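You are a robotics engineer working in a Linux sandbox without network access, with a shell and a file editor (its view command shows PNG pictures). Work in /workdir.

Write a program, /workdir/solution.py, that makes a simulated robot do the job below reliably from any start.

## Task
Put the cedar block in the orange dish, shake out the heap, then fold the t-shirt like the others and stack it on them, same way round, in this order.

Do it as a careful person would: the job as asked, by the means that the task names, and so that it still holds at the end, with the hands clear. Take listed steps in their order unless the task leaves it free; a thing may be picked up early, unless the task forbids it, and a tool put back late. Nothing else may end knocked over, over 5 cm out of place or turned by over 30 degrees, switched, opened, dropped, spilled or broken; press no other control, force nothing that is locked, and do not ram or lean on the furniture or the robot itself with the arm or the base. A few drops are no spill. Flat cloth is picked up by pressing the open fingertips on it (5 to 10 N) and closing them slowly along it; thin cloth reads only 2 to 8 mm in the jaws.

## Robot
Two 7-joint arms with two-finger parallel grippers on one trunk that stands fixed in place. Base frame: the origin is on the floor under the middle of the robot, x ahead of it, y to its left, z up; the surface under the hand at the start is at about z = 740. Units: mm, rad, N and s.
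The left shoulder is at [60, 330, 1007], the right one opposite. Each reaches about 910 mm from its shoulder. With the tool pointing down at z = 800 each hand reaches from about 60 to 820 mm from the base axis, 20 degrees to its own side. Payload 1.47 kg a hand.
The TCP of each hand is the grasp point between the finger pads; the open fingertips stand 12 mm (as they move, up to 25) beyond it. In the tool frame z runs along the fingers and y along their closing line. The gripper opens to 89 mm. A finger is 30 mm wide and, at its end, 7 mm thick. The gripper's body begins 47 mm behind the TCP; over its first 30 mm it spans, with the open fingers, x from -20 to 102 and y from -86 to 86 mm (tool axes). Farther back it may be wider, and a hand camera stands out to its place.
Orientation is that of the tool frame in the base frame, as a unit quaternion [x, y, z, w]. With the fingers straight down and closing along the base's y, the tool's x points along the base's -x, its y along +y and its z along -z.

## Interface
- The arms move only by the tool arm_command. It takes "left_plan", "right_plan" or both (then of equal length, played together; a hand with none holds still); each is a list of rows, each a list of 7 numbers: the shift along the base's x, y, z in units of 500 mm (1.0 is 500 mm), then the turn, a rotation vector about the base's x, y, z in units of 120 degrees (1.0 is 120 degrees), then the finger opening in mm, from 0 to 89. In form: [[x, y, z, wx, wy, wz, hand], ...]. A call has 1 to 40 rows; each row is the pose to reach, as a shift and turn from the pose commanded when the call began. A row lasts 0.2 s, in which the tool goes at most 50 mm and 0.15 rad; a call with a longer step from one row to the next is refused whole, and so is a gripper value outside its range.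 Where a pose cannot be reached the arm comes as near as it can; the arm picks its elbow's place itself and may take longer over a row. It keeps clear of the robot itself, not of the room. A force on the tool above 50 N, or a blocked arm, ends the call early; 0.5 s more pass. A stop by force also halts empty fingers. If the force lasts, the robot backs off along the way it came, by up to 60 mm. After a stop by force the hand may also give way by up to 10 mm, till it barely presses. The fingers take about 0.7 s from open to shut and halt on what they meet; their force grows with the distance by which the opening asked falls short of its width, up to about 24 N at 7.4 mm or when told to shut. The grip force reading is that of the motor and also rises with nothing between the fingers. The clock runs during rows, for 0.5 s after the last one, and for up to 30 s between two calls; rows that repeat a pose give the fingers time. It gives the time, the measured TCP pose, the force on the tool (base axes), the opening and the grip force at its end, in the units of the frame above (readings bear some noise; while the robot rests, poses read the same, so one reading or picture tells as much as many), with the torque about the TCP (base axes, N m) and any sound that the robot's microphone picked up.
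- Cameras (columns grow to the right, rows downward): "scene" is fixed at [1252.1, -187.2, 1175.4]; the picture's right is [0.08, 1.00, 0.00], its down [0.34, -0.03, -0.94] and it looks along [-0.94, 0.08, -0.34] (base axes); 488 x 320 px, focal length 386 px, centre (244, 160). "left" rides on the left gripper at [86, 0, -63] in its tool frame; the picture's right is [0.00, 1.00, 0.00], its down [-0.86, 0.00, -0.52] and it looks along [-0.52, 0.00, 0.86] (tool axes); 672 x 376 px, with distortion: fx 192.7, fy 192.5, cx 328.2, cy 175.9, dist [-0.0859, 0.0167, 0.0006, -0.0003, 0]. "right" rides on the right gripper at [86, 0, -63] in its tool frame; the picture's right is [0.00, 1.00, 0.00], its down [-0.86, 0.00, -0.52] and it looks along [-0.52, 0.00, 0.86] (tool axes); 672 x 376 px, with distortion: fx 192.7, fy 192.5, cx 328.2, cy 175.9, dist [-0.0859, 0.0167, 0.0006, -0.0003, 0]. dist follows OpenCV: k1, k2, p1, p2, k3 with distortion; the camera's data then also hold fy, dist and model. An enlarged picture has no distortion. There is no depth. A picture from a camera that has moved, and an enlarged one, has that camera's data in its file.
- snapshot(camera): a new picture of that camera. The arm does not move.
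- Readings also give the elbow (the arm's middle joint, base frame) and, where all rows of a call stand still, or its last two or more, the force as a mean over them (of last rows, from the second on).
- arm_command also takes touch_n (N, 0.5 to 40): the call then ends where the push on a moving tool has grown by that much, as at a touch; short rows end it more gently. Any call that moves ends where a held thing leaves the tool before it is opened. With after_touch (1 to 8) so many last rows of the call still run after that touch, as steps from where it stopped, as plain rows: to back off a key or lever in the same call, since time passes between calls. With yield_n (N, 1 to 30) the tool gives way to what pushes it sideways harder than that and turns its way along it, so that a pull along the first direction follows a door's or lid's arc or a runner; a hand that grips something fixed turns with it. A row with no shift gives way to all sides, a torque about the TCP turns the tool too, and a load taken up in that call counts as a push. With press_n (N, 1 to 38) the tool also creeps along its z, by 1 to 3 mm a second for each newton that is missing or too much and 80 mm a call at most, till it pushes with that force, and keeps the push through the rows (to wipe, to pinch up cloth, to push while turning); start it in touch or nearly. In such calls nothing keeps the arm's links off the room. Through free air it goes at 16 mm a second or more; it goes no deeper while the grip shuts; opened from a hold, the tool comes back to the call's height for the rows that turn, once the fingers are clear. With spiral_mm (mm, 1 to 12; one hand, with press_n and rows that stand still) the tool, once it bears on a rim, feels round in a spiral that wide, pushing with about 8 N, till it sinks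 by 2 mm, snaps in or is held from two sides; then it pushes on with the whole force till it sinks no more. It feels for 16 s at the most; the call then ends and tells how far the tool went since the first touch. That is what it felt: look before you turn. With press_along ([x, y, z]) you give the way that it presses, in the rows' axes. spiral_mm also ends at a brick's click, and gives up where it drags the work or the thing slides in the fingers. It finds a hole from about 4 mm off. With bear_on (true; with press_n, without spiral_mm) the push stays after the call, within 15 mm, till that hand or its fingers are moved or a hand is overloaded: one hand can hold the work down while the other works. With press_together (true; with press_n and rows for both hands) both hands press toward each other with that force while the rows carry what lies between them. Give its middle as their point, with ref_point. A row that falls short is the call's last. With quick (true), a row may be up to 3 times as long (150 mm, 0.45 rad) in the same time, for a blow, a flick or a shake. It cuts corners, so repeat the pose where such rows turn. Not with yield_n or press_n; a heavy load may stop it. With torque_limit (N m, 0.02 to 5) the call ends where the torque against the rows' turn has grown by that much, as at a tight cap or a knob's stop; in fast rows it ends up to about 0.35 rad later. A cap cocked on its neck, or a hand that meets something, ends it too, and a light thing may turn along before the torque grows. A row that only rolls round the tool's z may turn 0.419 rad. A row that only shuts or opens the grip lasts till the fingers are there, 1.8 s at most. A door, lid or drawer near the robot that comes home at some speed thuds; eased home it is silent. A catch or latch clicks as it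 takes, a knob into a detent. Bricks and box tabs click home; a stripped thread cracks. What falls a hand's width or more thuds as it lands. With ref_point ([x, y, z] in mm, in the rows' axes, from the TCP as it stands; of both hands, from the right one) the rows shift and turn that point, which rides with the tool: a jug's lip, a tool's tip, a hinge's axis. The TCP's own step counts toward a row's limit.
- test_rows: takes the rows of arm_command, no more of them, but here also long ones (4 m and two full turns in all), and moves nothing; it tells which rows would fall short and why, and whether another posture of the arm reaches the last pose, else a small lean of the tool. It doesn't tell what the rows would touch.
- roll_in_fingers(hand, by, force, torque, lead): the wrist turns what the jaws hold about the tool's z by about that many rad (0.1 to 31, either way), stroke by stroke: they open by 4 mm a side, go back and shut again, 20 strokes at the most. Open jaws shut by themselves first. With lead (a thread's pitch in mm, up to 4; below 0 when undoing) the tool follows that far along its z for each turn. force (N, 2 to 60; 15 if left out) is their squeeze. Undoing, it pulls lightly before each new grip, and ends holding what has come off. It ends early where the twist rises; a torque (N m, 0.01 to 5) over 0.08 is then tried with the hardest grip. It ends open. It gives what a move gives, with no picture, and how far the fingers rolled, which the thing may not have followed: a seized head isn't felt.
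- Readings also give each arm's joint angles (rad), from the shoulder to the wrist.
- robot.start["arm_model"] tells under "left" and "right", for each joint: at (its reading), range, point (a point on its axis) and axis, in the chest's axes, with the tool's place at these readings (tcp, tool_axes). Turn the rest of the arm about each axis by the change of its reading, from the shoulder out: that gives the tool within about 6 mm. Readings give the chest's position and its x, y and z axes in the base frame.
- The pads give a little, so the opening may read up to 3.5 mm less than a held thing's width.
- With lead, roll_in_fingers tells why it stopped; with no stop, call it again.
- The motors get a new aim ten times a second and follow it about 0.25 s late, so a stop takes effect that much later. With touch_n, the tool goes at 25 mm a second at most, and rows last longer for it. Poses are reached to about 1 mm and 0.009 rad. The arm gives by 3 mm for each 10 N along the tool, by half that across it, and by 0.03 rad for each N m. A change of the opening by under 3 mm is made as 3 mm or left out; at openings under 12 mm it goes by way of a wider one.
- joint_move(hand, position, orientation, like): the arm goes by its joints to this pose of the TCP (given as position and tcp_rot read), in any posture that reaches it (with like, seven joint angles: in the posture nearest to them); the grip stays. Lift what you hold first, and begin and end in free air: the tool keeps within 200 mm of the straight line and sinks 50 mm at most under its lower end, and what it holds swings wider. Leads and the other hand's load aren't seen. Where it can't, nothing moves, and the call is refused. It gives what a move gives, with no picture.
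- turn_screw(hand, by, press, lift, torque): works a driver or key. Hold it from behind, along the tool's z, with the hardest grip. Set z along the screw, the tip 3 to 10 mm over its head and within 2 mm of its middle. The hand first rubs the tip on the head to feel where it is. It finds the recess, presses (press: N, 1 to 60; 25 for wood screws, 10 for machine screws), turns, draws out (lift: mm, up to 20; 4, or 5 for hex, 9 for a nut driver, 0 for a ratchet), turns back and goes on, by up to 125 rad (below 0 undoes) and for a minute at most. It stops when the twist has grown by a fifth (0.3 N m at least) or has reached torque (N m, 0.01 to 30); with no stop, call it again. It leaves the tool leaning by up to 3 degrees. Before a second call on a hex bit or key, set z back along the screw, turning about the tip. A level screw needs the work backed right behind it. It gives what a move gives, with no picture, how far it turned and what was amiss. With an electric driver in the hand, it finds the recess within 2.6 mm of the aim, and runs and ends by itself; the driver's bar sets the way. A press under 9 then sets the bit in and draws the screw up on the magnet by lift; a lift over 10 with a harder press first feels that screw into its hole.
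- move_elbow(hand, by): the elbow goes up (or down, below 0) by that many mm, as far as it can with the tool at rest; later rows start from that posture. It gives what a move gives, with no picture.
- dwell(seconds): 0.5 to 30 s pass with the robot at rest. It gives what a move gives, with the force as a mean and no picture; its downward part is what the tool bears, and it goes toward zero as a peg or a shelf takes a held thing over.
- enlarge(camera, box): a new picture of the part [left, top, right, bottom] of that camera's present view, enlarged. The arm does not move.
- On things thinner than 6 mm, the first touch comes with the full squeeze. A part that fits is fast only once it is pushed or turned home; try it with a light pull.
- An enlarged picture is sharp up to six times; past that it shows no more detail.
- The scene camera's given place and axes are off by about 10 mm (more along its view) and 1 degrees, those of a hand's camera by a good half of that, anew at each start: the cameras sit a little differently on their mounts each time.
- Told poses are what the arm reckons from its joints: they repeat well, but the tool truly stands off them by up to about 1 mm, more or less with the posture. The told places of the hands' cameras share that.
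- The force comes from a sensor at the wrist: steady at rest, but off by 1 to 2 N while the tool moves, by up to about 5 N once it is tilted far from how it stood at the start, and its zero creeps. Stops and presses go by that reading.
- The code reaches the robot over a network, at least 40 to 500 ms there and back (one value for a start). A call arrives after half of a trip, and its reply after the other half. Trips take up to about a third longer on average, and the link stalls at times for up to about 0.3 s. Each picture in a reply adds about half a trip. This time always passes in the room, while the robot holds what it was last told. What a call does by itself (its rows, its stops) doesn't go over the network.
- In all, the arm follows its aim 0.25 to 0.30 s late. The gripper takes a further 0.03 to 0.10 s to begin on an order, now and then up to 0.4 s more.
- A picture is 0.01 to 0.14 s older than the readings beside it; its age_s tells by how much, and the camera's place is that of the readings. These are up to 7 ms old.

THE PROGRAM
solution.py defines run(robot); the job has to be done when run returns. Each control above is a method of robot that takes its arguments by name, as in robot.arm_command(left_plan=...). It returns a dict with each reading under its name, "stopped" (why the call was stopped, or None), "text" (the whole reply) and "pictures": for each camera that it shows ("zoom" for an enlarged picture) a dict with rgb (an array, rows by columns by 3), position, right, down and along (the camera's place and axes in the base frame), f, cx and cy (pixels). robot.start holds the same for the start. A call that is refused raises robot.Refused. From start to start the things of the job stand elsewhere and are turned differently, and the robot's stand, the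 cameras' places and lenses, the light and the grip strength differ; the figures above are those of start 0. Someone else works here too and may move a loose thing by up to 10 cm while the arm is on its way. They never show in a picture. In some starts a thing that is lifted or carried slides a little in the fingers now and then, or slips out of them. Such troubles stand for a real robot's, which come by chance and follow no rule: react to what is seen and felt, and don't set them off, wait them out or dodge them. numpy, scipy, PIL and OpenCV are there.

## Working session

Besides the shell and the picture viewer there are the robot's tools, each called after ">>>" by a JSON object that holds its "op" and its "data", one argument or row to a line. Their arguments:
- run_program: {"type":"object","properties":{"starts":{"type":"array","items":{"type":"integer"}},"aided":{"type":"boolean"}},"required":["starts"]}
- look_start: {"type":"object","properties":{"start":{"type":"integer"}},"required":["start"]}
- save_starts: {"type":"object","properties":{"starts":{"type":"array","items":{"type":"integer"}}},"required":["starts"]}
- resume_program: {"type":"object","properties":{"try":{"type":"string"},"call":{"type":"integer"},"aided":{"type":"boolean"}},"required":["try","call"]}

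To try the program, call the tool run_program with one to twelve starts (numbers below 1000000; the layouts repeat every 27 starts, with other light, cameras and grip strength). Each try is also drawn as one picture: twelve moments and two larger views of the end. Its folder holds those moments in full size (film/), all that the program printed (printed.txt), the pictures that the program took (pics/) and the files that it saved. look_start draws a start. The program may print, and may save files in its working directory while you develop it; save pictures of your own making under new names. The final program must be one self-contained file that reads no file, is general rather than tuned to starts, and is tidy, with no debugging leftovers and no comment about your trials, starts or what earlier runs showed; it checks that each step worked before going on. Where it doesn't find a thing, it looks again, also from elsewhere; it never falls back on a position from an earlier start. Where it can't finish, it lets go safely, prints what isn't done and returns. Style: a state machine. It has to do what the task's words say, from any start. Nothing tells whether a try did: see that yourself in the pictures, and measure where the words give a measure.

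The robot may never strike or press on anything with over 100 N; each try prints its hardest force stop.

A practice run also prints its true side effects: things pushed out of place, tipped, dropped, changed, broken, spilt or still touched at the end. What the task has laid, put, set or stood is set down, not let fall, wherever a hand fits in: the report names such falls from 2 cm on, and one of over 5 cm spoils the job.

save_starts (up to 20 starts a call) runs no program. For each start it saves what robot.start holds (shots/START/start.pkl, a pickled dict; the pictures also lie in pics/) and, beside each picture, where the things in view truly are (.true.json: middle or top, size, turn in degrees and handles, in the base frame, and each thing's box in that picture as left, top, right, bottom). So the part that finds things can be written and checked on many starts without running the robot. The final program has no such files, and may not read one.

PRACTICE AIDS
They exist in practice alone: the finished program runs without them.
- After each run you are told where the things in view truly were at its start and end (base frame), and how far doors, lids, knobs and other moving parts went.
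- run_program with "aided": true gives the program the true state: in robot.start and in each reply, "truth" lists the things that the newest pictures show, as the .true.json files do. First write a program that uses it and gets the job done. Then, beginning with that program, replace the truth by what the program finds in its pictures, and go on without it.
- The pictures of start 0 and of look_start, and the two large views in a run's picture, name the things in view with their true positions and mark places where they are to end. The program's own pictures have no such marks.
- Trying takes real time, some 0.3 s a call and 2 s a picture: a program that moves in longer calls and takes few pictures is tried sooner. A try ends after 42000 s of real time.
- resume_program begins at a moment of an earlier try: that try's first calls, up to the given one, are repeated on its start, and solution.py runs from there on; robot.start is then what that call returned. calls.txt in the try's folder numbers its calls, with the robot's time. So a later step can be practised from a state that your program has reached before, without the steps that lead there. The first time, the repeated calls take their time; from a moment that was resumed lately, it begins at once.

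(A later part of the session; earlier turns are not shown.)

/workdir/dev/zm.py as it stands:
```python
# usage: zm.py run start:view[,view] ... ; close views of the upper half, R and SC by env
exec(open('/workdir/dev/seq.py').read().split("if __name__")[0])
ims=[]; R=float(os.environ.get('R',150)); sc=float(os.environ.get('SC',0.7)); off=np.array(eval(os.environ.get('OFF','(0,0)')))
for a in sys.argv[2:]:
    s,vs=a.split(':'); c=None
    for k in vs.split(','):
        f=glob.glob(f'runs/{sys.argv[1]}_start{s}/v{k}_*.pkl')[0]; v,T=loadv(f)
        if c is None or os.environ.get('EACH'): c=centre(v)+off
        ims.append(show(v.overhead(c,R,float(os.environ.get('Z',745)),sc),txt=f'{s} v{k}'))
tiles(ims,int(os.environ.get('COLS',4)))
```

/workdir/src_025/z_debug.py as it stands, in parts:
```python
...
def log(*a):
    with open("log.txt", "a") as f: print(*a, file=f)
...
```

View /workdir/tmp/m.png

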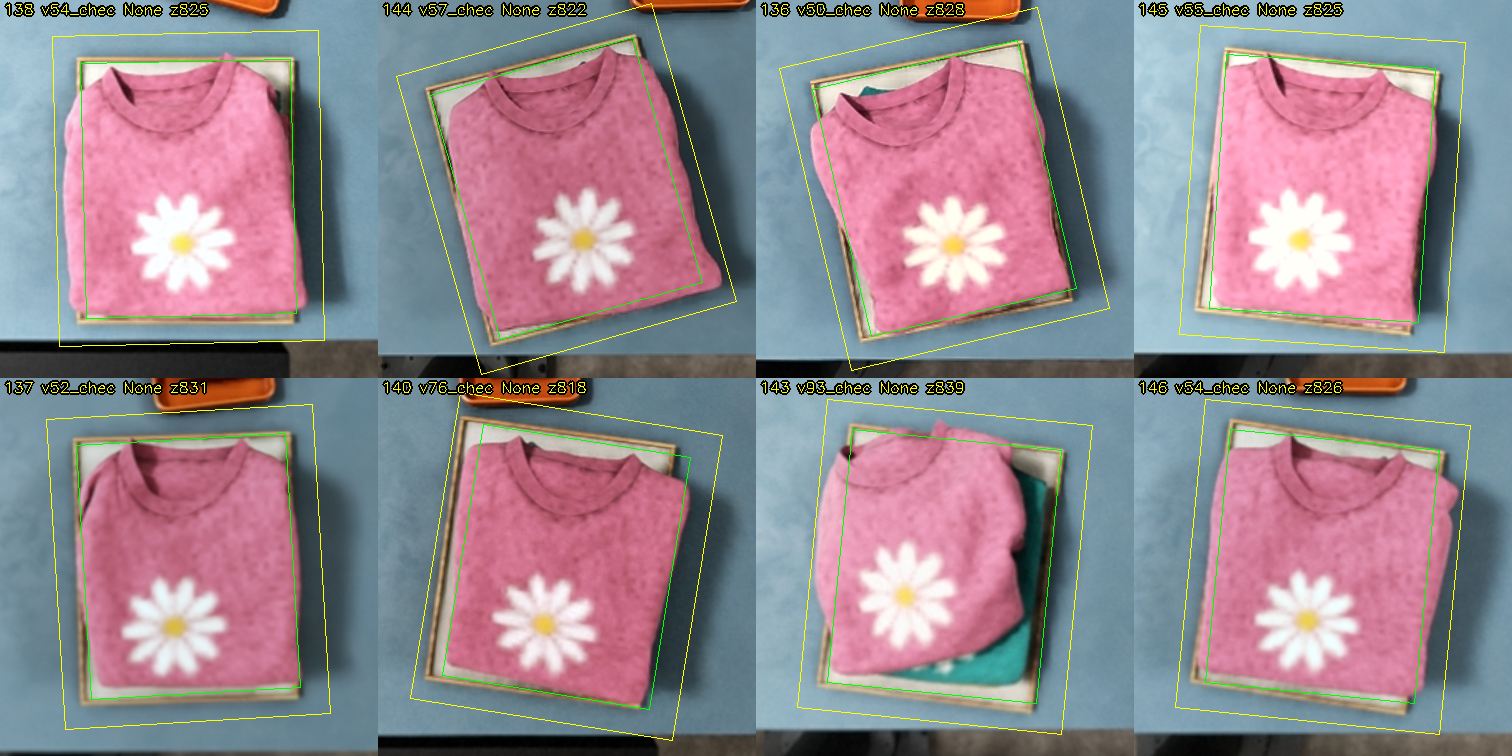

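```bash
cd /workdir && awk '/== take_heap t=544/,/== judge_shirt t=577/' runs/025_start135/log.txt | cut -c1-200; echo; awk '/== take_heap t=583/,0' runs/025_start135/log.txt | cut -c1-200 | head -30; echo ---136; awk '/== loosen t=361/,/== loosen t=442/' runs/025_start136/log.txt | cut -c1-200
```

```text
== take_heap t=544.9 R8684 calls=267
  t=548.0 R8692 l[320,539,1130,200,0,0,89] w88.9 F[0,0,0] J[0.7,-0.8,-0.8] 
  t=550.4 R8698 r[361,-40,1114,-180,14,0,89] w88.5 F[-1,0,-1] J[0.1,-0.4,0.6] 
  view v90_take_heap right {'own_corners': [[417.0, 201.0, 747.0], [358.0, 39.0, 743.0], [369.0, -237.0, 741.0], [420.0, 54.0, 741.0]], 'neck': [424.0, -150.0, 744.0], 'lies_open': 0.45, 'top_z': 783.
  t=552.7 R8706 l[397,190,899,203,0,0,40] w40.3 F[0,0,0] J[1.0,-0.4,-0.6] r[412,-272,900,-177,0,0,40] w39.5 F[-1,0,0] J[-0.1,-0.3,0.2] 
  t=553.9 R8710 l[400,191,783,203,0,0,40] w40.3 F[0,0,0] J[1.1,-0.0,-0.7] r[413,-271,783,-177,0,0,40] w39.5 F[0,0,0] J[-0.1,-0.1,0.2] 
  t=555.1 R8726 l[399,190,742,203,0,0,40] w40.3 F[0,0,0] J[1.1,0.1,-0.6] r[412,-272,742,-177,0,0,40] w39.9 F[-1,0,0] J[-0.1,0.1,0.2] 
  t=562.9 R8887 l[400,189,742,203,0,0,0] w2.3 F[1,0,6] J[1.0,0.1,-0.6] r[413,-271,742,-177,0,0,0] w2.3 F[-2,1,9] J[-0.1,0.1,0.2] 
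== shake_out t=562.9 R8887 calls=274
  t=566.5 R8955 l[553,231,1076,270,-1,0,0] w2.3 F[0,0,0] J[0.8,0.1,-0.6] r[554,-231,1077,-90,0,0,0] w2.3 F[-1,0,0] J[0.1,0.1,0.2] 
  t=568.6 R8997 l[553,255,1077,270,0,0,0] w2.3 F[0,-2,-1] J[0.8,0.1,-0.7] r[554,-257,1077,-90,0,0,0] w2.3 F[0,3,0] J[0.0,0.1,0.1] stopped in row 8 (left hand): the force on the tool changed by as much
  t=569.4 R9012 l[585,252,1076,270,0,0,0] w2.3 F[0,-2,1] J[0.7,0.2,-0.7] r[585,-251,1077,-90,0,0,0] w2.3 F[-1,2,1] J[0.0,0.2,0.1] 
  t=571.2 R9046 l[585,251,1074,270,0,0,0] w2.3 F[0,-2,-1] J[0.7,0.2,-0.6] r[585,-251,1075,-90,0,0,0] w2.3 F[0,1,0] J[0.0,0.2,0.1] 
  t=574.8 R9112 l[254,251,760,270,0,0,0] w2.3 F[0,-2,0] J[0.7,-0.6,-0.4] r[255,-251,760,-90,0,0,0] w2.3 F[0,2,0] J[0.2,-0.6,0.2] 
  t=577.2 R9154 l[227,251,807,270,0,0,22] w21.3 F[0,0,0] J[0.9,-1.1,-0.7] r[226,-251,806,-90,0,0,22] w21.7 F[0,1,0] J[0.9,-1.1,-0.7] 
== judge_shirt t=577.2 R9154 calls=280

== take_heap t=583.0 R9258 calls=283
  t=585.8 R9301 l[189,213,1114,180,14,0,89] w88.9 F[1,0,1] J[1.7,-1.2,-0.2] 
  view v95_take_heap left {'own_corners': [[227.0, 322.0, 635.0], [194.0, 227.0, 751.0], [299.0, 329.0, 754.0], [330.0, 89.0, 750.0]], 'neck': [268.0, 131.0, 747.0], 'lies_open': 0.28, 'top_z': 834.0}
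  t=588.8 R9350 l[338,214,899,90,0,0,40] w39.5 F[0,0,0] J[2.0,-1.6,-1.0] r[196,95,900,-189,0,0,40] w40.3 F[0,0,0] J[0.6,-0.0,0.6] 
  t=590.0 R9370 l[340,214,782,90,0,0,40] w39.5 F[0,0,0] J[1.8,-1.7,-1.4] r[197,95,782,-189,0,0,40] w40.3 F[0,0,0] J[0.7,0.2,0.6] 
  t=591.2 R9391 l[340,215,742,90,0,0,40] w39.5 F[0,0,2] J[1.8,-1.7,-1.5] r[198,95,744,-189,0,0,40] w40.3 F[-1,-1,3] J[0.7,0.3,0.5] 
  t=598.4 R9592 l[340,214,742,90,0,0,0] w2.3 F[-1,1,8] J[1.8,-1.7,-1.5] r[199,98,744,-188,0,0,0] w6.8 F[0,2,7] J[0.7,0.3,0.5] 
== shake_out t=598.4 R9592 calls=289
  t=602.4 R9684 l[554,180,1078,90,0,0,0] w0.0 F[1,0,0] J[2.5,-1.1,-1.1] r[554,-183,1076,-270,0,0,0] w3.4 F[-1,0,0] J[0.1,0.2,0.2] stopped in row 16 (left hand): the held thing left the tool; the comma
  t=604.4 R9722 r[554,-183,1077,-270,0,0,0] w3.4 F[0,0,0] J[0.2,0.1,0.2] 
== lay_trailing t=604.4 R9722 calls=291
  t=605.7 R9746 l[554,180,1078,90,0,0,89] w88.9 F[1,0,0] J[2.5,-1.1,-1.1] 
  t=606.7 R9763 l[554,180,1078,90,0,0,89] w88.9 F[0,0,0] J[2.5,-1.1,-1.1] 
  t=610.0 R9822 l[554,180,1077,90,0,0,89] w88.9 F[0,1,0] J[0.3,0.1,0.0] r[554,-183,1076,-270,0,0,0] w3.4 F[0,0,0] J[0.2,0.1,0.2] 
  t=613.2 R9882 l[321,539,1130,200,0,0,89] w88.9 F[1,0,0] J[-0.2,-0.5,-0.3] 
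  t=617.0 R9966 r[420,200,1239,-180,16,23,0] w3.4 F[0,1,-1] J[0.6,0.4,0.5] 
  t=619.7 R10012 r[420,200,1240,-180,16,23,0] w3.4 F[-1,1,-1] J[0.6,0.4,0.5] 
  t=624.5 R10097 r[420,-259,753,-180,0,0,0] w3.4 F[0,0,1] J[0.1,0.1,0.1] 
  t=626.5 R10127 r[420,-287,799,-180,0,0,22] w21.7 F[-1,0,0] J[0.1,-0.1,0.1] 
  t=628.5 R10132 r[319,-540,1129,-200,0,0,89] w88.5 F[0,0,0] J[-0.2,-0.5,-0.3] 
== return_tray t=628.5 R10132 calls=300
---136
== loosen t=361.5 R5492 calls=149
  t=364.0 R5499 r[336,-335,1114,-180,14,0,89] w88.8 F[0,0,0] J[0.4,-0.9,-0.2] 
  view v52_loosen right {'own_corners': [[463.0, -264.0, 792.0], [464.0, -370.0, 793.0], [423.0, -305.0, 803.0], [438.0, -357.0, 816.0]], 'neck': [495.0, -298.0, 788.0], 'lies_open': 0.27, 'top_z': 82
  t=366.8 R5509 r[334,-437,900,-169,0,0,40] w40.0 F[0,0,0] J[0.4,-0.7,-0.7] 
  t=368.2 R5513 r[334,-438,830,-168,0,0,40] w40.0 F[0,0,0] J[0.4,-0.6,-0.8] 
  t=370.9 R5577 r[334,-438,796,-169,0,0,40] w40.0 F[0,0,3] J[0.4,-0.5,-0.9] stopped in row 9 (right hand): the force on the tool changed by as much as 
  t=379.3 R5924 r[335,-438,794,-169,1,0,0] w6.9 F[-1,2,7] J[0.4,-0.5,-0.9] 
== lay_trailing t=379.3 R5924 calls=155
  t=380.5 R5970 l[320,540,1131,200,0,0,89] w88.8 F[1,0,0] J[1.6,-1.5,-0.5] 
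  t=382.2 R6025 r[334,-438,928,-169,0,0,0] w0.0 F[0,0,0] J[0.4,-0.8,-0.6] stopped in row 4 (right hand): the held thing left the tool; the commanded 
  t=385.4 R6046 r[420,-174,752,-180,0,0,0] w0.0 F[0,0,0] J[0.7,0.1,-0.3] 
  t=387.8 R6090 r[420,-203,799,-180,0,0,22] w22.1 F[0,0,0] J[0.7,-0.0,-0.3] 
== judge_shirt t=387.8 R6090 calls=159
  t=390.2 R6125 r[320,-539,1129,-200,0,0,89] w88.8 F[0,0,0] J[0.4,-0.6,-0.7] 
  t=392.9 R6134 l[357,85,1194,180,14,0,89] w88.8 F[0,0,0] J[2.3,-0.7,-0.8] 
  view v55_judge_shirt left {'own_corners': [[461.0, -264.0, 791.0], [465.0, -371.0, 792.0], [423.0, -305.0, 803.0], [438.0, -359.0, 816.0]], 'neck': [494.0, -299.0, 788.0], 'lies_open': 0.28, 'top_z'
== loosen t=392.9 R6136 calls=162
  t=396.1 R6144 l[320,540,1130,200,0,0,89] w88.8 F[1,0,0] J[1.6,-1.5,-0.5] 
  t=398.1 R6149 r[336,-329,1114,-181,14,0,89] w88.8 F[0,0,0] J[0.5,-0.9,-0.2] 
  view v57_loosen right {'own_corners': [[461.0, -264.0, 791.0], [465.0, -371.0, 792.0], [423.0, -305.0, 803.0], [438.0, -359.0, 816.0]], 'neck': [494.0, -299.0, 788.0], 'lies_open': 0.28, 'top_z': 82
  t=401.7 R6162 r[523,-391,901,-101,0,0,40] w40.0 F[0,0,0] J[1.2,0.1,-1.3] 
  t=403.1 R6166 r[523,-392,830,-101,0,0,40] w40.0 F[0,0,0] J[0.9,0.3,-1.1] 
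  t=406.1 R6223 r[523,-391,789,-101,0,0,40] w40.0 F[0,-1,2] J[0.9,0.4,-1.0] stopped in row 11 (right hand): the force on the tool changed by as much as
  t=408.6 R6311 r[523,-391,784,-101,0,0,0] w0.0 F[0,0,1] J[0.8,0.4,-1.0] 
  t=411.0 R6371 r[523,-391,830,-101,0,0,22] w22.1 F[0,0,0] J[0.9,0.3,-1.1] 
== loosen t=411.0 R6371 calls=170
  t=412.7 R6376 r[523,-391,950,-101,0,0,22] w22.1 F[0,0,0] J[1.2,-0.1,-1.3] 
  t=415.4 R6384 l[320,540,1130,200,0,0,89] w88.8 F[0,0,0] J[1.6,-1.5,-0.5] r[523,-391,950,-101,0,0,22] w22.1 F[0,0,0] J[0.6,-0.0,-0.7] 
  t=417.8 R6390 r[332,-336,1114,-180,14,0,89] w88.8 F[0,0,0] J[0.2,-0.9,-0.1] 
  view v59_loosen right {'own_corners': [[453.0, -261.0, 791.0], [457.0, -367.0, 791.0], [414.0, -302.0, 803.0], [431.0, -358.0, 814.0]], 'neck': [490.0, -297.0, 788.0], 'lies_open': 0.28, 'top_z': 82
  t=420.4 R6397 r[320,-540,1130,-200,0,0,89] w88.8 F[0,1,0] J[0.1,-0.5,-0.5] 
  t=424.7 R6408 l[446,-112,932,143,1,-1,40] w46.5 F[0,0,0] J[3.1,-1.1,-1.6]  left hand out of reach, approached as far as the arm can: row 9 (row 9: joint 1 at its end (1 is at the shoulder); short by
  t=426.0 R6411 l[447,-111,945,143,1,-1,40] w40.5 F[0,0,0] J[3.1,-1.0,-1.6]  left hand out of reach, approached as far as the arm can: row 1 (row 1: joint 1 at its end (1 is at the shoulder); short by
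  t=429.7 R6421 l[447,-110,944,143,1,-1,40] w40.5 F[0,0,0] J[0.8,0.4,0.0] r[320,-540,1131,-200,0,0,89] w88.8 F[0,0,0] J[0.1,-0.5,-0.5] 
  t=431.6 R6426 l[466,-218,898,133,1,-2,40] w40.5 F[0,0,0] J[0.9,0.8,0.1] 
  t=433.0 R6430 l[466,-219,833,133,0,0,40] w40.5 F[0,0,0] J[0.9,0.9,0.1] 
  t=436.2 R6483 l[467,-219,789,133,0,0,40] w40.5 F[0,1,2] J[0.9,0.9,0.1] stopped in row 12 (left hand): the force on the tool changed by as much as 
  t=439.6 R6580 l[466,-218,779,133,0,0,0] w0.0 F[0,1,2] J[0.9,0.9,0.1] 
  t=442.0 R6640 l[466,-219,825,133,0,0,22] w22.1 F[0,0,-1] J[0.9,0.9,0.1] 
== loosen t=442.0 R6640 calls=183
```

```bash
cd /workdir && echo ---140; awk '/== lay_flat t=104/,/== lay_trailing t=219/' runs/025_start140/log.txt | cut -c1-200; ls runs/025_start136/*.pkl | tail -16 | xargs -n1 basename | tr '\n' ' '; ls runs/025_start135/*.pkl | tail -8 | xargs -n1 basename | tr '\n' ' '; ls runs/025_start140/*.pkl | xargs -n1 basename | tr '\n' ' '
```

```text
---140
== lay_flat t=104.3 R1214 calls=58
  t=107.8 R1223 l[481,209,901,93,0,0,40] w40.0 F[0,0,0] J[0.8,-0.1,-0.5] r[500,-72,900,-87,0,0,40] w40.0 F[0,0,0] J[-0.1,0.2,0.6] 
  t=109.3 R1227 l[481,210,782,93,0,0,40] w40.0 F[0,0,0] J[0.8,0.2,-0.5] r[500,-72,783,-87,0,0,40] w40.0 F[0,0,0] J[0.0,0.4,0.6] 
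  t=110.5 R1241 l[481,210,744,93,0,0,40] w40.0 F[0,0,0] J[0.8,0.3,-0.5] r[501,-72,743,-87,0,0,40] w40.0 F[0,0,0] J[0.0,0.5,0.5] 
  t=113.4 R1320 l[482,210,742,93,0,0,0] w2.8 F[-1,0,6] J[0.8,0.3,-0.5] r[502,-71,742,-86,0,0,0] w2.8 F[-1,0,7] J[0.0,0.5,0.5] 
  TEST DROP left
  t=116.9 R1419 l[615,149,1211,90,17,-6,0] w2.4 F[0,0,-1] J[0.7,0.3,-0.6] r[614,-129,1210,-90,17,6,0] w2.8 F[0,0,-1] J[-0.1,0.3,0.6] 
  t=118.8 R1462 l[614,149,1211,90,17,-6,40] w39.6 F[0,0,0] J[0.7,0.3,-0.6] 
  t=120.0 R1490 l[615,149,1211,90,17,-6,0] w0.0 F[0,0,0] J[0.7,0.3,-0.6] 
  t=121.7 R1527 r[616,-131,1207,-90,17,6,0] w2.8 F[1,0,-1] J[-0.1,0.3,0.6] 
== lay_trailing t=121.7 R1527 calls=66
  t=123.1 R1563 l[614,149,1211,90,17,-6,89] w88.8 F[0,0,0] J[0.7,0.3,-0.6] 
  t=125.7 R1625 l[320,540,1130,200,0,0,89] w88.8 F[0,0,0] J[0.3,-0.6,-0.6] 
  t=129.2 R1725 r[421,199,1240,-180,16,23,0] w2.8 F[0,0,0] J[0.6,0.4,0.6] 
  t=131.4 R1790 r[420,200,1241,-180,16,23,0] w2.8 F[0,0,-1] J[0.6,0.4,0.7] 
  t=135.5 R1916 r[420,-236,751,-180,0,0,0] w2.4 F[0,0,0] J[-0.0,0.1,0.3] 
  t=137.3 R1955 r[420,-263,797,-180,0,0,22] w21.6 F[0,0,0] J[-0.1,-0.1,0.2] 
== judge_shirt t=137.3 R1955 calls=72
  t=139.4 R1960 r[320,-540,1130,-200,0,0,89] w88.4 F[0,0,0] J[-0.3,-0.5,-0.2] 
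  t=142.4 R1967 l[358,26,1194,180,14,0,89] w88.8 F[0,0,0] J[0.5,-0.2,0.3] 
  view v29_judge_shirt left {'own_corners': [[404.0, -246.0, 742.0], [414.0, -91.0, 741.0], [478.0, 159.0, 741.0], [405.0, 72.0, 741.0]], 'neck': [480.0, 183.0, 765.0], 'lies_open': 0.32, 'top_z': 786
== take_heap t=142.4 R1968 calls=75
  t=145.8 R1976 l[320,539,1130,200,0,0,89] w88.8 F[0,0,0] J[0.3,-0.6,-0.6] 
  t=148.0 R1981 r[382,-2,1113,-180,14,0,89] w88.4 F[0,0,0] J[-0.2,-0.3,0.9] 
  view v31_take_heap right {'own_corners': [[404.0, -246.0, 742.0], [414.0, -91.0, 741.0], [478.0, 159.0, 741.0], [405.0, 72.0, 741.0]], 'neck': [480.0, 183.0, 765.0], 'lies_open': 0.32, 'top_z': 786.
  t=151.4 R1990 l[460,214,899,160,0,0,40] w40.0 F[0,0,0] J[0.7,-0.1,-0.4] r[410,-234,901,-79,0,0,40] w40.4 F[0,0,0] J[0.1,-0.3,0.2] 
  t=153.4 R2015 l[461,213,782,159,0,0,40] w40.0 F[0,0,0] J[0.7,0.1,-0.4] r[410,-235,781,-79,0,0,40] w40.0 F[0,0,0] J[0.1,-0.0,0.2] 
  t=154.7 R2043 l[461,212,744,160,0,0,40] w40.4 F[-1,0,5] J[0.6,0.2,-0.3] r[410,-234,742,-79,0,0,40] w40.4 F[0,0,1] J[0.1,0.1,0.2] 
  t=162.6 R2355 l[461,212,743,160,0,0,0] w0.0 F[-1,-1,7] J[0.6,0.2,-0.3] r[413,-234,742,-79,1,0,0] w3.2 F[1,1,7] J[0.1,0.1,0.2] 
  t=165.7 R2456 l[461,213,785,160,0,0,22] w22.0 F[0,0,0] J[0.7,0.1,-0.4] r[410,-235,784,-79,0,0,22] w22.0 F[0,0,0] J[0.1,-0.1,0.2] 
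== take_heap t=165.7 R2456 calls=83
  t=168.5 R2464 r[320,-540,1130,-200,0,0,89] w88.8 F[0,0,0] J[-0.6,-0.4,-0.1] 
  t=170.6 R2471 l[384,1,1114,180,14,0,89] w88.8 F[0,0,0] J[0.8,-0.2,0.1] 
  view v33_take_heap left {'own_corners': [[403.0, -250.0, 742.0], [413.0, -91.0, 741.0], [483.0, 158.0, 741.0], [405.0, 72.0, 741.0]], 'neck': [484.0, 184.0, 758.0], 'lies_open': 0.32, 'top_z': 774.0
  t=173.7 R2482 l[429,203,901,203,0,0,40] w40.4 F[0,0,0] J[0.6,-0.2,-0.2] r[407,-241,900,-235,0,0,40] w40.0 F[0,0,0] J[-0.5,-0.4,0.7] 
  t=175.1 R2487 l[427,203,781,203,0,0,40] w40.4 F[0,0,0] J[0.6,0.0,-0.3] r[408,-241,782,-235,0,0,40] w40.0 F[0,0,0] J[-0.6,-0.1,0.8] 
  t=176.4 R2513 l[429,203,745,203,0,0,40] w40.4 F[0,0,4] J[0.6,0.1,-0.2] r[408,-241,747,-235,-1,-1,40] w41.2 F[-5,0,18] J[-0.6,0.1,0.8] 
  t=179.7 R2658 l[431,202,744,203,0,0,0] w0.0 F[0,-1,7] J[0.6,0.2,-0.2] r[407,-242,748,-235,0,0,0] w2.0 F[-2,-2,7] J[-0.6,0.1,0.8] 
  t=182.6 R2740 l[428,204,787,203,0,0,22] w22.0 F[0,0,0] J[0.6,0.0,-0.2] r[406,-241,793,-235,0,0,22] w22.0 F[0,0,0] J[-0.6,-0.1,0.8] 
== take_heap t=182.6 R2740 calls=91
  t=185.7 R2748 l[321,540,1129,200,0,0,89] w88.8 F[0,0,0] J[0.3,-0.6,-0.6] 
  t=187.7 R2754 r[378,-1,1114,-180,14,0,89] w88.8 F[0,0,0] J[-0.2,-0.4,0.9] 
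  view v35_take_heap right {'own_corners': [[400.0, -241.0, 742.0], [414.0, -86.0, 741.0], [484.0, 162.0, 741.0], [403.0, 75.0, 741.0]], 'neck': [484.0, 192.0, 757.0], 'lies_open': 0.32, 'top_z': 774.
  t=188.9 R2758 r[378,-2,1114,-180,14,0,89] w88.8 F[0,0,0] J[-0.2,-0.4,0.9] 
  t=191.0 R2764 l[320,540,1129,200,0,0,89] w88.8 F[0,0,0] J[0.3,-0.6,-0.6] r[378,-2,1114,-180,14,0,89] w88.8 F[0,0,0] J[0.8,-0.2,0.1] 
  t=193.2 R2769 l[431,206,900,206,0,0,40] w39.6 F[0,0,0] J[0.6,-0.2,-0.2] r[425,-240,900,-169,0,0,40] w40.0 F[0,0,0] J[0.6,-0.3,-0.4] 
  t=194.4 R2772 l[431,206,782,206,0,0,40] w39.6 F[0,0,0] J[0.6,0.0,-0.2] r[425,-240,782,-169,0,0,40] w40.0 F[0,0,0] J[0.6,-0.0,-0.4] 
  t=195.7 R2796 l[432,205,745,207,1,0,40] w39.6 F[-1,0,5] J[0.5,0.1,-0.2] r[427,-240,746,-169,0,0,40] w40.8 F[0,-1,11] J[0.6,0.1,-0.4] 
  t=198.8 R2947 l[434,205,745,206,1,0,0] w2.0 F[1,-2,6] J[0.5,0.2,-0.2] r[425,-240,748,-169,0,0,0] w0.0 F[-1,0,8] J[0.6,0.1,-0.4] 
  t=201.7 R3050 l[432,206,788,207,0,0,22] w22.0 F[0,0,0] J[0.5,0.0,-0.2] r[425,-240,792,-169,0,0,22] w22.0 F[0,0,0] J[0.6,-0.0,-0.4] 
== loosen t=201.7 R3050 calls=101
  t=203.8 R3057 r[320,-540,1130,-200,0,0,89] w88.4 F[0,0,0] J[0.3,-0.6,-0.6] 
  t=206.0 R3065 l[379,6,1114,180,14,0,89] w88.4 F[0,0,0] J[0.7,-0.2,0.2] 
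  view v37_loosen left {'own_corners': [[396.0, -232.0, 742.0], [414.0, -78.0, 741.0], [483.0, 169.0, 741.0], [400.0, 81.0, 741.0]], 'neck': [482.0, 202.0, 758.0], 'lies_open': 0.32, 'top_z': 774.0}
  t=208.4 R3075 l[320,540,1130,200,0,0,89] w88.4 F[0,0,0] J[0.5,-0.7,-0.7] 
  t=210.9 R3083 r[399,-217,900,-76,0,0,40] w40.4 F[0,0,0] J[1.1,-0.4,-0.7] 
  t=211.9 R3086 r[399,-218,831,-76,0,0,40] w40.4 F[0,0,0] J[1.1,-0.3,-0.8] 
  t=216.2 R3113 r[400,-217,743,-76,0,0,40] w40.4 F[0,0,0] J[1.2,0.1,-0.8] 
  t=219.7 R3230 r[402,-216,742,-76,0,0,0] w3.2 F[0,1,7] J[1.2,0.1,-0.8] 
== lay_trailing t=219.7 R3230 calls=109
v46_line_up.pkl v47_line_up.pkl v50_check_stack.pkl v52_loosen.pkl v55_judge_shirt.pkl v57_loosen.pkl v59_loosen.pkl v61_loosen.pkl v63_loosen.pkl v65_loosen.pkl v67_loosen.pkl v69_loosen.pkl v71_loosen.pkl v73_loosen.pkl v75_loosen.pkl v77_loosen.pkl v73_take_heap.pkl v76_judge_shirt.pkl v80_judge_shirt.pkl v84_judge_shirt.pkl v88_judge_shirt.pkl v90_take_heap.pkl v93_judge_shirt.pkl v95_take_heap.pkl v12_survey.pkl v14_find_block.pkl v15_find_block.pkl v18_find_block.pkl v19_find_block.pkl v20_find_block.pkl v22_take_heap.pkl v25_judge_shirt.pkl v29_judge_shirt.pkl v31_take_heap.pkl v33_take_heap.pkl v35_take_heap.pkl v37_loosen.pkl v40_judge_shirt.pkl v44_judge_shirt.pkl v46_take_heap.pkl v49_judge_shirt.pkl v52_judge_shirt.pkl v54_spread_sleeves.pkl v56_spread_sleeves.pkl v59_fold_sides.pkl v61_fold_sides.pkl v63_fold_sides.pkl v65_fold_sides.pkl v69_line_up.pkl v70_line_up.pkl v72_line_up.pkl v73_line_up.pkl v76_check_stack.pkl 
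```

```bash
cd /workdir && python3 - <<'EOF'
import glob,re
for run in ('024','025'):
  for d in sorted(glob.glob(f'runs/{run}_start*'),key=lambda d:int(d.split('start')[1])):
    out=[]
    for blk in open(d+'/log.txt').read().split('== ')[1:]:
        if blk.startswith('shake_out'):
            L=[l for l in blk.split('\n') if re.search(r'l\[\d+,-?\d+,7[56]\d,.*,0\] w',l)]
            for l in L[-1:]:
                y=re.findall(r'[lr]\[\d+,(-?\d+),',l); F=re.findall(r'F\[-?\d+,(-?\d+),',l)
                out.append(f"{int(y[0])-int(y[1])}({int(F[1])-int(F[0])})")
    print(run,d.split('start')[1],*out)
EOF
EACH=1 R=300 SC=1.5 python3 dev/zm.py 025 140:31,33,35 135:90,93 142:53,55,57 2>&1 | tail -1; ls runs/025_start142/*.pkl | xargs -n1 basename | tr '\n' ' ' | cut -c300-; awk '/== take_heap t=290/,/== lay_trailing t=314/' runs/025_start142/log.txt | cut -c1-200; awk '/== take_heap t=585/,0' runs/025_start142/log.txt | cut -c1-200
```

```text
024 110 439(2)
024 112 455(3)
024 114 403(3)
024 116 453(4)
024 118 454(2)
024 119 444(3)
024 120 462(4)
024 124 421(1)
024 128 439(4)
024 129 461(4)
024 131 443(2)
024 134 459(2)
025 135 443(2) 481(3) 504(2) 483(3) 502(4)
025 136 447(3)
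025 137 484(5) 479(3) 533(4) 438(6)
025 138 447(3)
025 139 480(4) 526(5) 519(4) 510(5) 402(5)
025 140 444(3) 472(3)
025 141 406(2) 466(3) 437(4) 495(5) 408(6) 496(4) 517(2)
025 142 435(3) 480(4) 358(8) 456(3) 385(3) 364(6) 483(4)
025 143 490(4) 410(3)
025 144 472(3)
025 145 444(4)
025 146 431(2)
IndexError: list index out of range
v46_line_up.pkl v47_line_up.pkl v51_judge_shirt.pkl v53_take_heap.pkl v57_judge_shirt.pkl v59_take_heap.pkl v62_judge_shirt.pkl v64_take_heap.pkl v67_judge_shirt.pkl v71_judge_shirt.pkl v73_take_heap.pkl v76_judge_shirt.pkl v78_take_heap.pkl v81_judge_shirt.pkl v84_judge_shirt.pkl v86_take_heap.pkl v89_judge_shirt.pkl v93_judge_shirt.pkl v95_take_heap.pkl 
== take_heap t=290.7 R4543 calls=154
  t=293.2 R4552 l[321,541,1130,200,0,0,89] w88.8 F[0,0,0] J[1.2,-1.2,-0.7] 
  t=296.1 R4560 r[316,-110,1115,-180,14,0,89] w88.3 F[0,-1,1] J[0.4,-0.7,0.3] 
  view v53_take_heap right {'own_corners': [[418.0, -21.0, 743.0], [406.0, -58.0, 760.0], [328.0, -91.0, 755.0], [307.0, -44.0, 741.0]], 'neck': [408.0, -8.0, 742.0], 'lies_open': 0.24, 'top_z': 807.0
  t=299.7 R4573 l[315,16,900,73,0,0,40] w39.6 F[0,0,0] J[2.5,-1.1,-1.3] r[435,-215,900,-101,0,0,40] w40.5 F[0,-1,1] J[0.5,-0.2,-0.2] 
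  t=301.7 R4610 l[316,14,782,73,0,0,40] w39.6 F[0,0,1] J[2.6,-1.2,-1.6] r[435,-218,782,-101,0,0,40] w40.5 F[0,0,1] J[0.5,0.0,-0.2] 
  t=303.0 R4658 l[315,15,743,73,0,0,40] w40.0 F[0,0,2] J[2.6,-1.2,-1.7] r[437,-211,750,-102,0,0,40] w42.8 F[-3,5,16] J[0.5,0.1,-0.2] 
  t=311.1 R5088 l[316,14,743,73,0,0,0] w3.2 F[2,0,7] J[2.6,-1.2,-1.7] r[437,-214,752,-101,0,0,0] w8.0 F[-1,1,8] J[0.5,0.1,-0.2] 
== shake_out t=311.1 R5088 calls=161
  t=312.7 R5144 l[347,42,855,75,0,0,0] w3.2 F[0,0,0] J[2.4,-1.1,-1.4] r[451,-206,861,-100,0,0,0] w0.0 F[0,0,0] J[0.5,-0.1,-0.2] stopped in row 4 (right hand): the held thing left the tool; the command
  t=314.3 R5196 l[347,42,855,75,0,0,0] w3.2 F[0,0,0] J[2.4,-1.1,-1.4] 
== lay_trailing t=314.3 R5196 calls=163
== take_heap t=585.7 R10086 calls=285
  t=587.3 R10090 l[362,114,1114,180,14,0,89] w88.8 F[0,0,0] J[0.6,-0.5,0.1] 
  view v95_take_heap left {'own_corners': [[435.0, 174.0, 742.0], [446.0, 293.0, 742.0], [353.0, 70.0, 758.0], [490.0, -104.0, 749.0]], 'neck': [306.0, 20.0, 755.0], 'lies_open': 0.5, 'top_z': 792.0}
  t=590.5 R10100 l[432,337,900,191,0,0,40] w39.6 F[0,0,0] J[0.4,-0.3,-0.4] r[465,-100,900,-194,0,0,40] w40.0 F[0,0,0] J[0.3,0.0,0.2] 
  t=591.7 R10103 l[431,341,782,192,0,0,40] w39.6 F[0,1,0] J[0.5,-0.0,-0.5] r[465,-101,782,-194,0,0,40] w40.0 F[0,-1,0] J[0.4,0.2,0.2] 
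  t=593.0 R10114 l[431,339,743,191,0,0,40] w39.6 F[0,1,2] J[0.5,0.1,-0.5] r[465,-101,742,-194,0,0,40] w40.0 F[0,-1,1] J[0.4,0.3,0.2] 
  t=600.6 R10259 l[433,338,742,191,0,-1,0] w2.4 F[0,-1,7] J[0.5,0.1,-0.5] r[466,-99,742,-194,0,0,0] w7.6 F[0,2,7] J[0.4,0.3,0.2] 
== shake_out t=600.6 R10259 calls=291
  t=604.8 R10345 l[568,271,1077,270,-1,0,0] w2.4 F[0,0,0] J[0.4,0.1,-0.3] r[569,-171,1075,-270,0,0,0] w2.4 F[0,0,0] J[0.3,0.2,0.0] 
  t=606.9 R10391 l[568,296,1076,270,-1,0,0] w2.4 F[0,-3,0] J[0.4,0.1,-0.3] r[568,-196,1075,-270,0,1,0] w2.4 F[0,2,0] J[0.2,0.2,0.0] stopped in row 8 (left hand): the force on the tool changed by as mu
  t=607.7 R10408 l[600,292,1076,270,0,0,0] w2.4 F[0,-2,0] J[0.3,0.3,-0.3] r[601,-192,1077,-270,0,0,0] w2.4 F[0,2,1] J[0.2,0.3,0.0] 
  t=609.4 R10530 l[601,290,1071,270,0,0,0] w2.4 F[0,-2,-2] J[0.3,0.3,-0.3] r[602,-191,1075,-270,0,0,0] w2.4 F[1,1,-2] J[0.3,0.3,0.0] 
  t=613.0 R10762 l[269,292,764,270,0,0,0] w2.4 F[0,-2,0] J[0.3,-0.6,-0.2] r[270,-191,762,-270,0,0,0] w2.4 F[1,2,0] J[0.4,-0.4,0.2] 
  t=615.0 R10830 l[243,293,811,270,0,0,22] w21.6 F[0,0,0] J[0.7,-1.1,-0.7] r[241,-193,806,-270,0,0,22] w22.4 F[0,0,0] J[0.5,-0.7,0.2] 
  t=617.3 R10838 l[320,540,1129,200,0,0,89] w88.8 F[0,0,0] J[1.1,-1.1,-0.7] r[320,-540,1130,-200,0,0,89] w88.8 F[0,-1,0] J[0.5,-0.7,-0.7] 
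== return_tray t=617.3 R10838 calls=298
```

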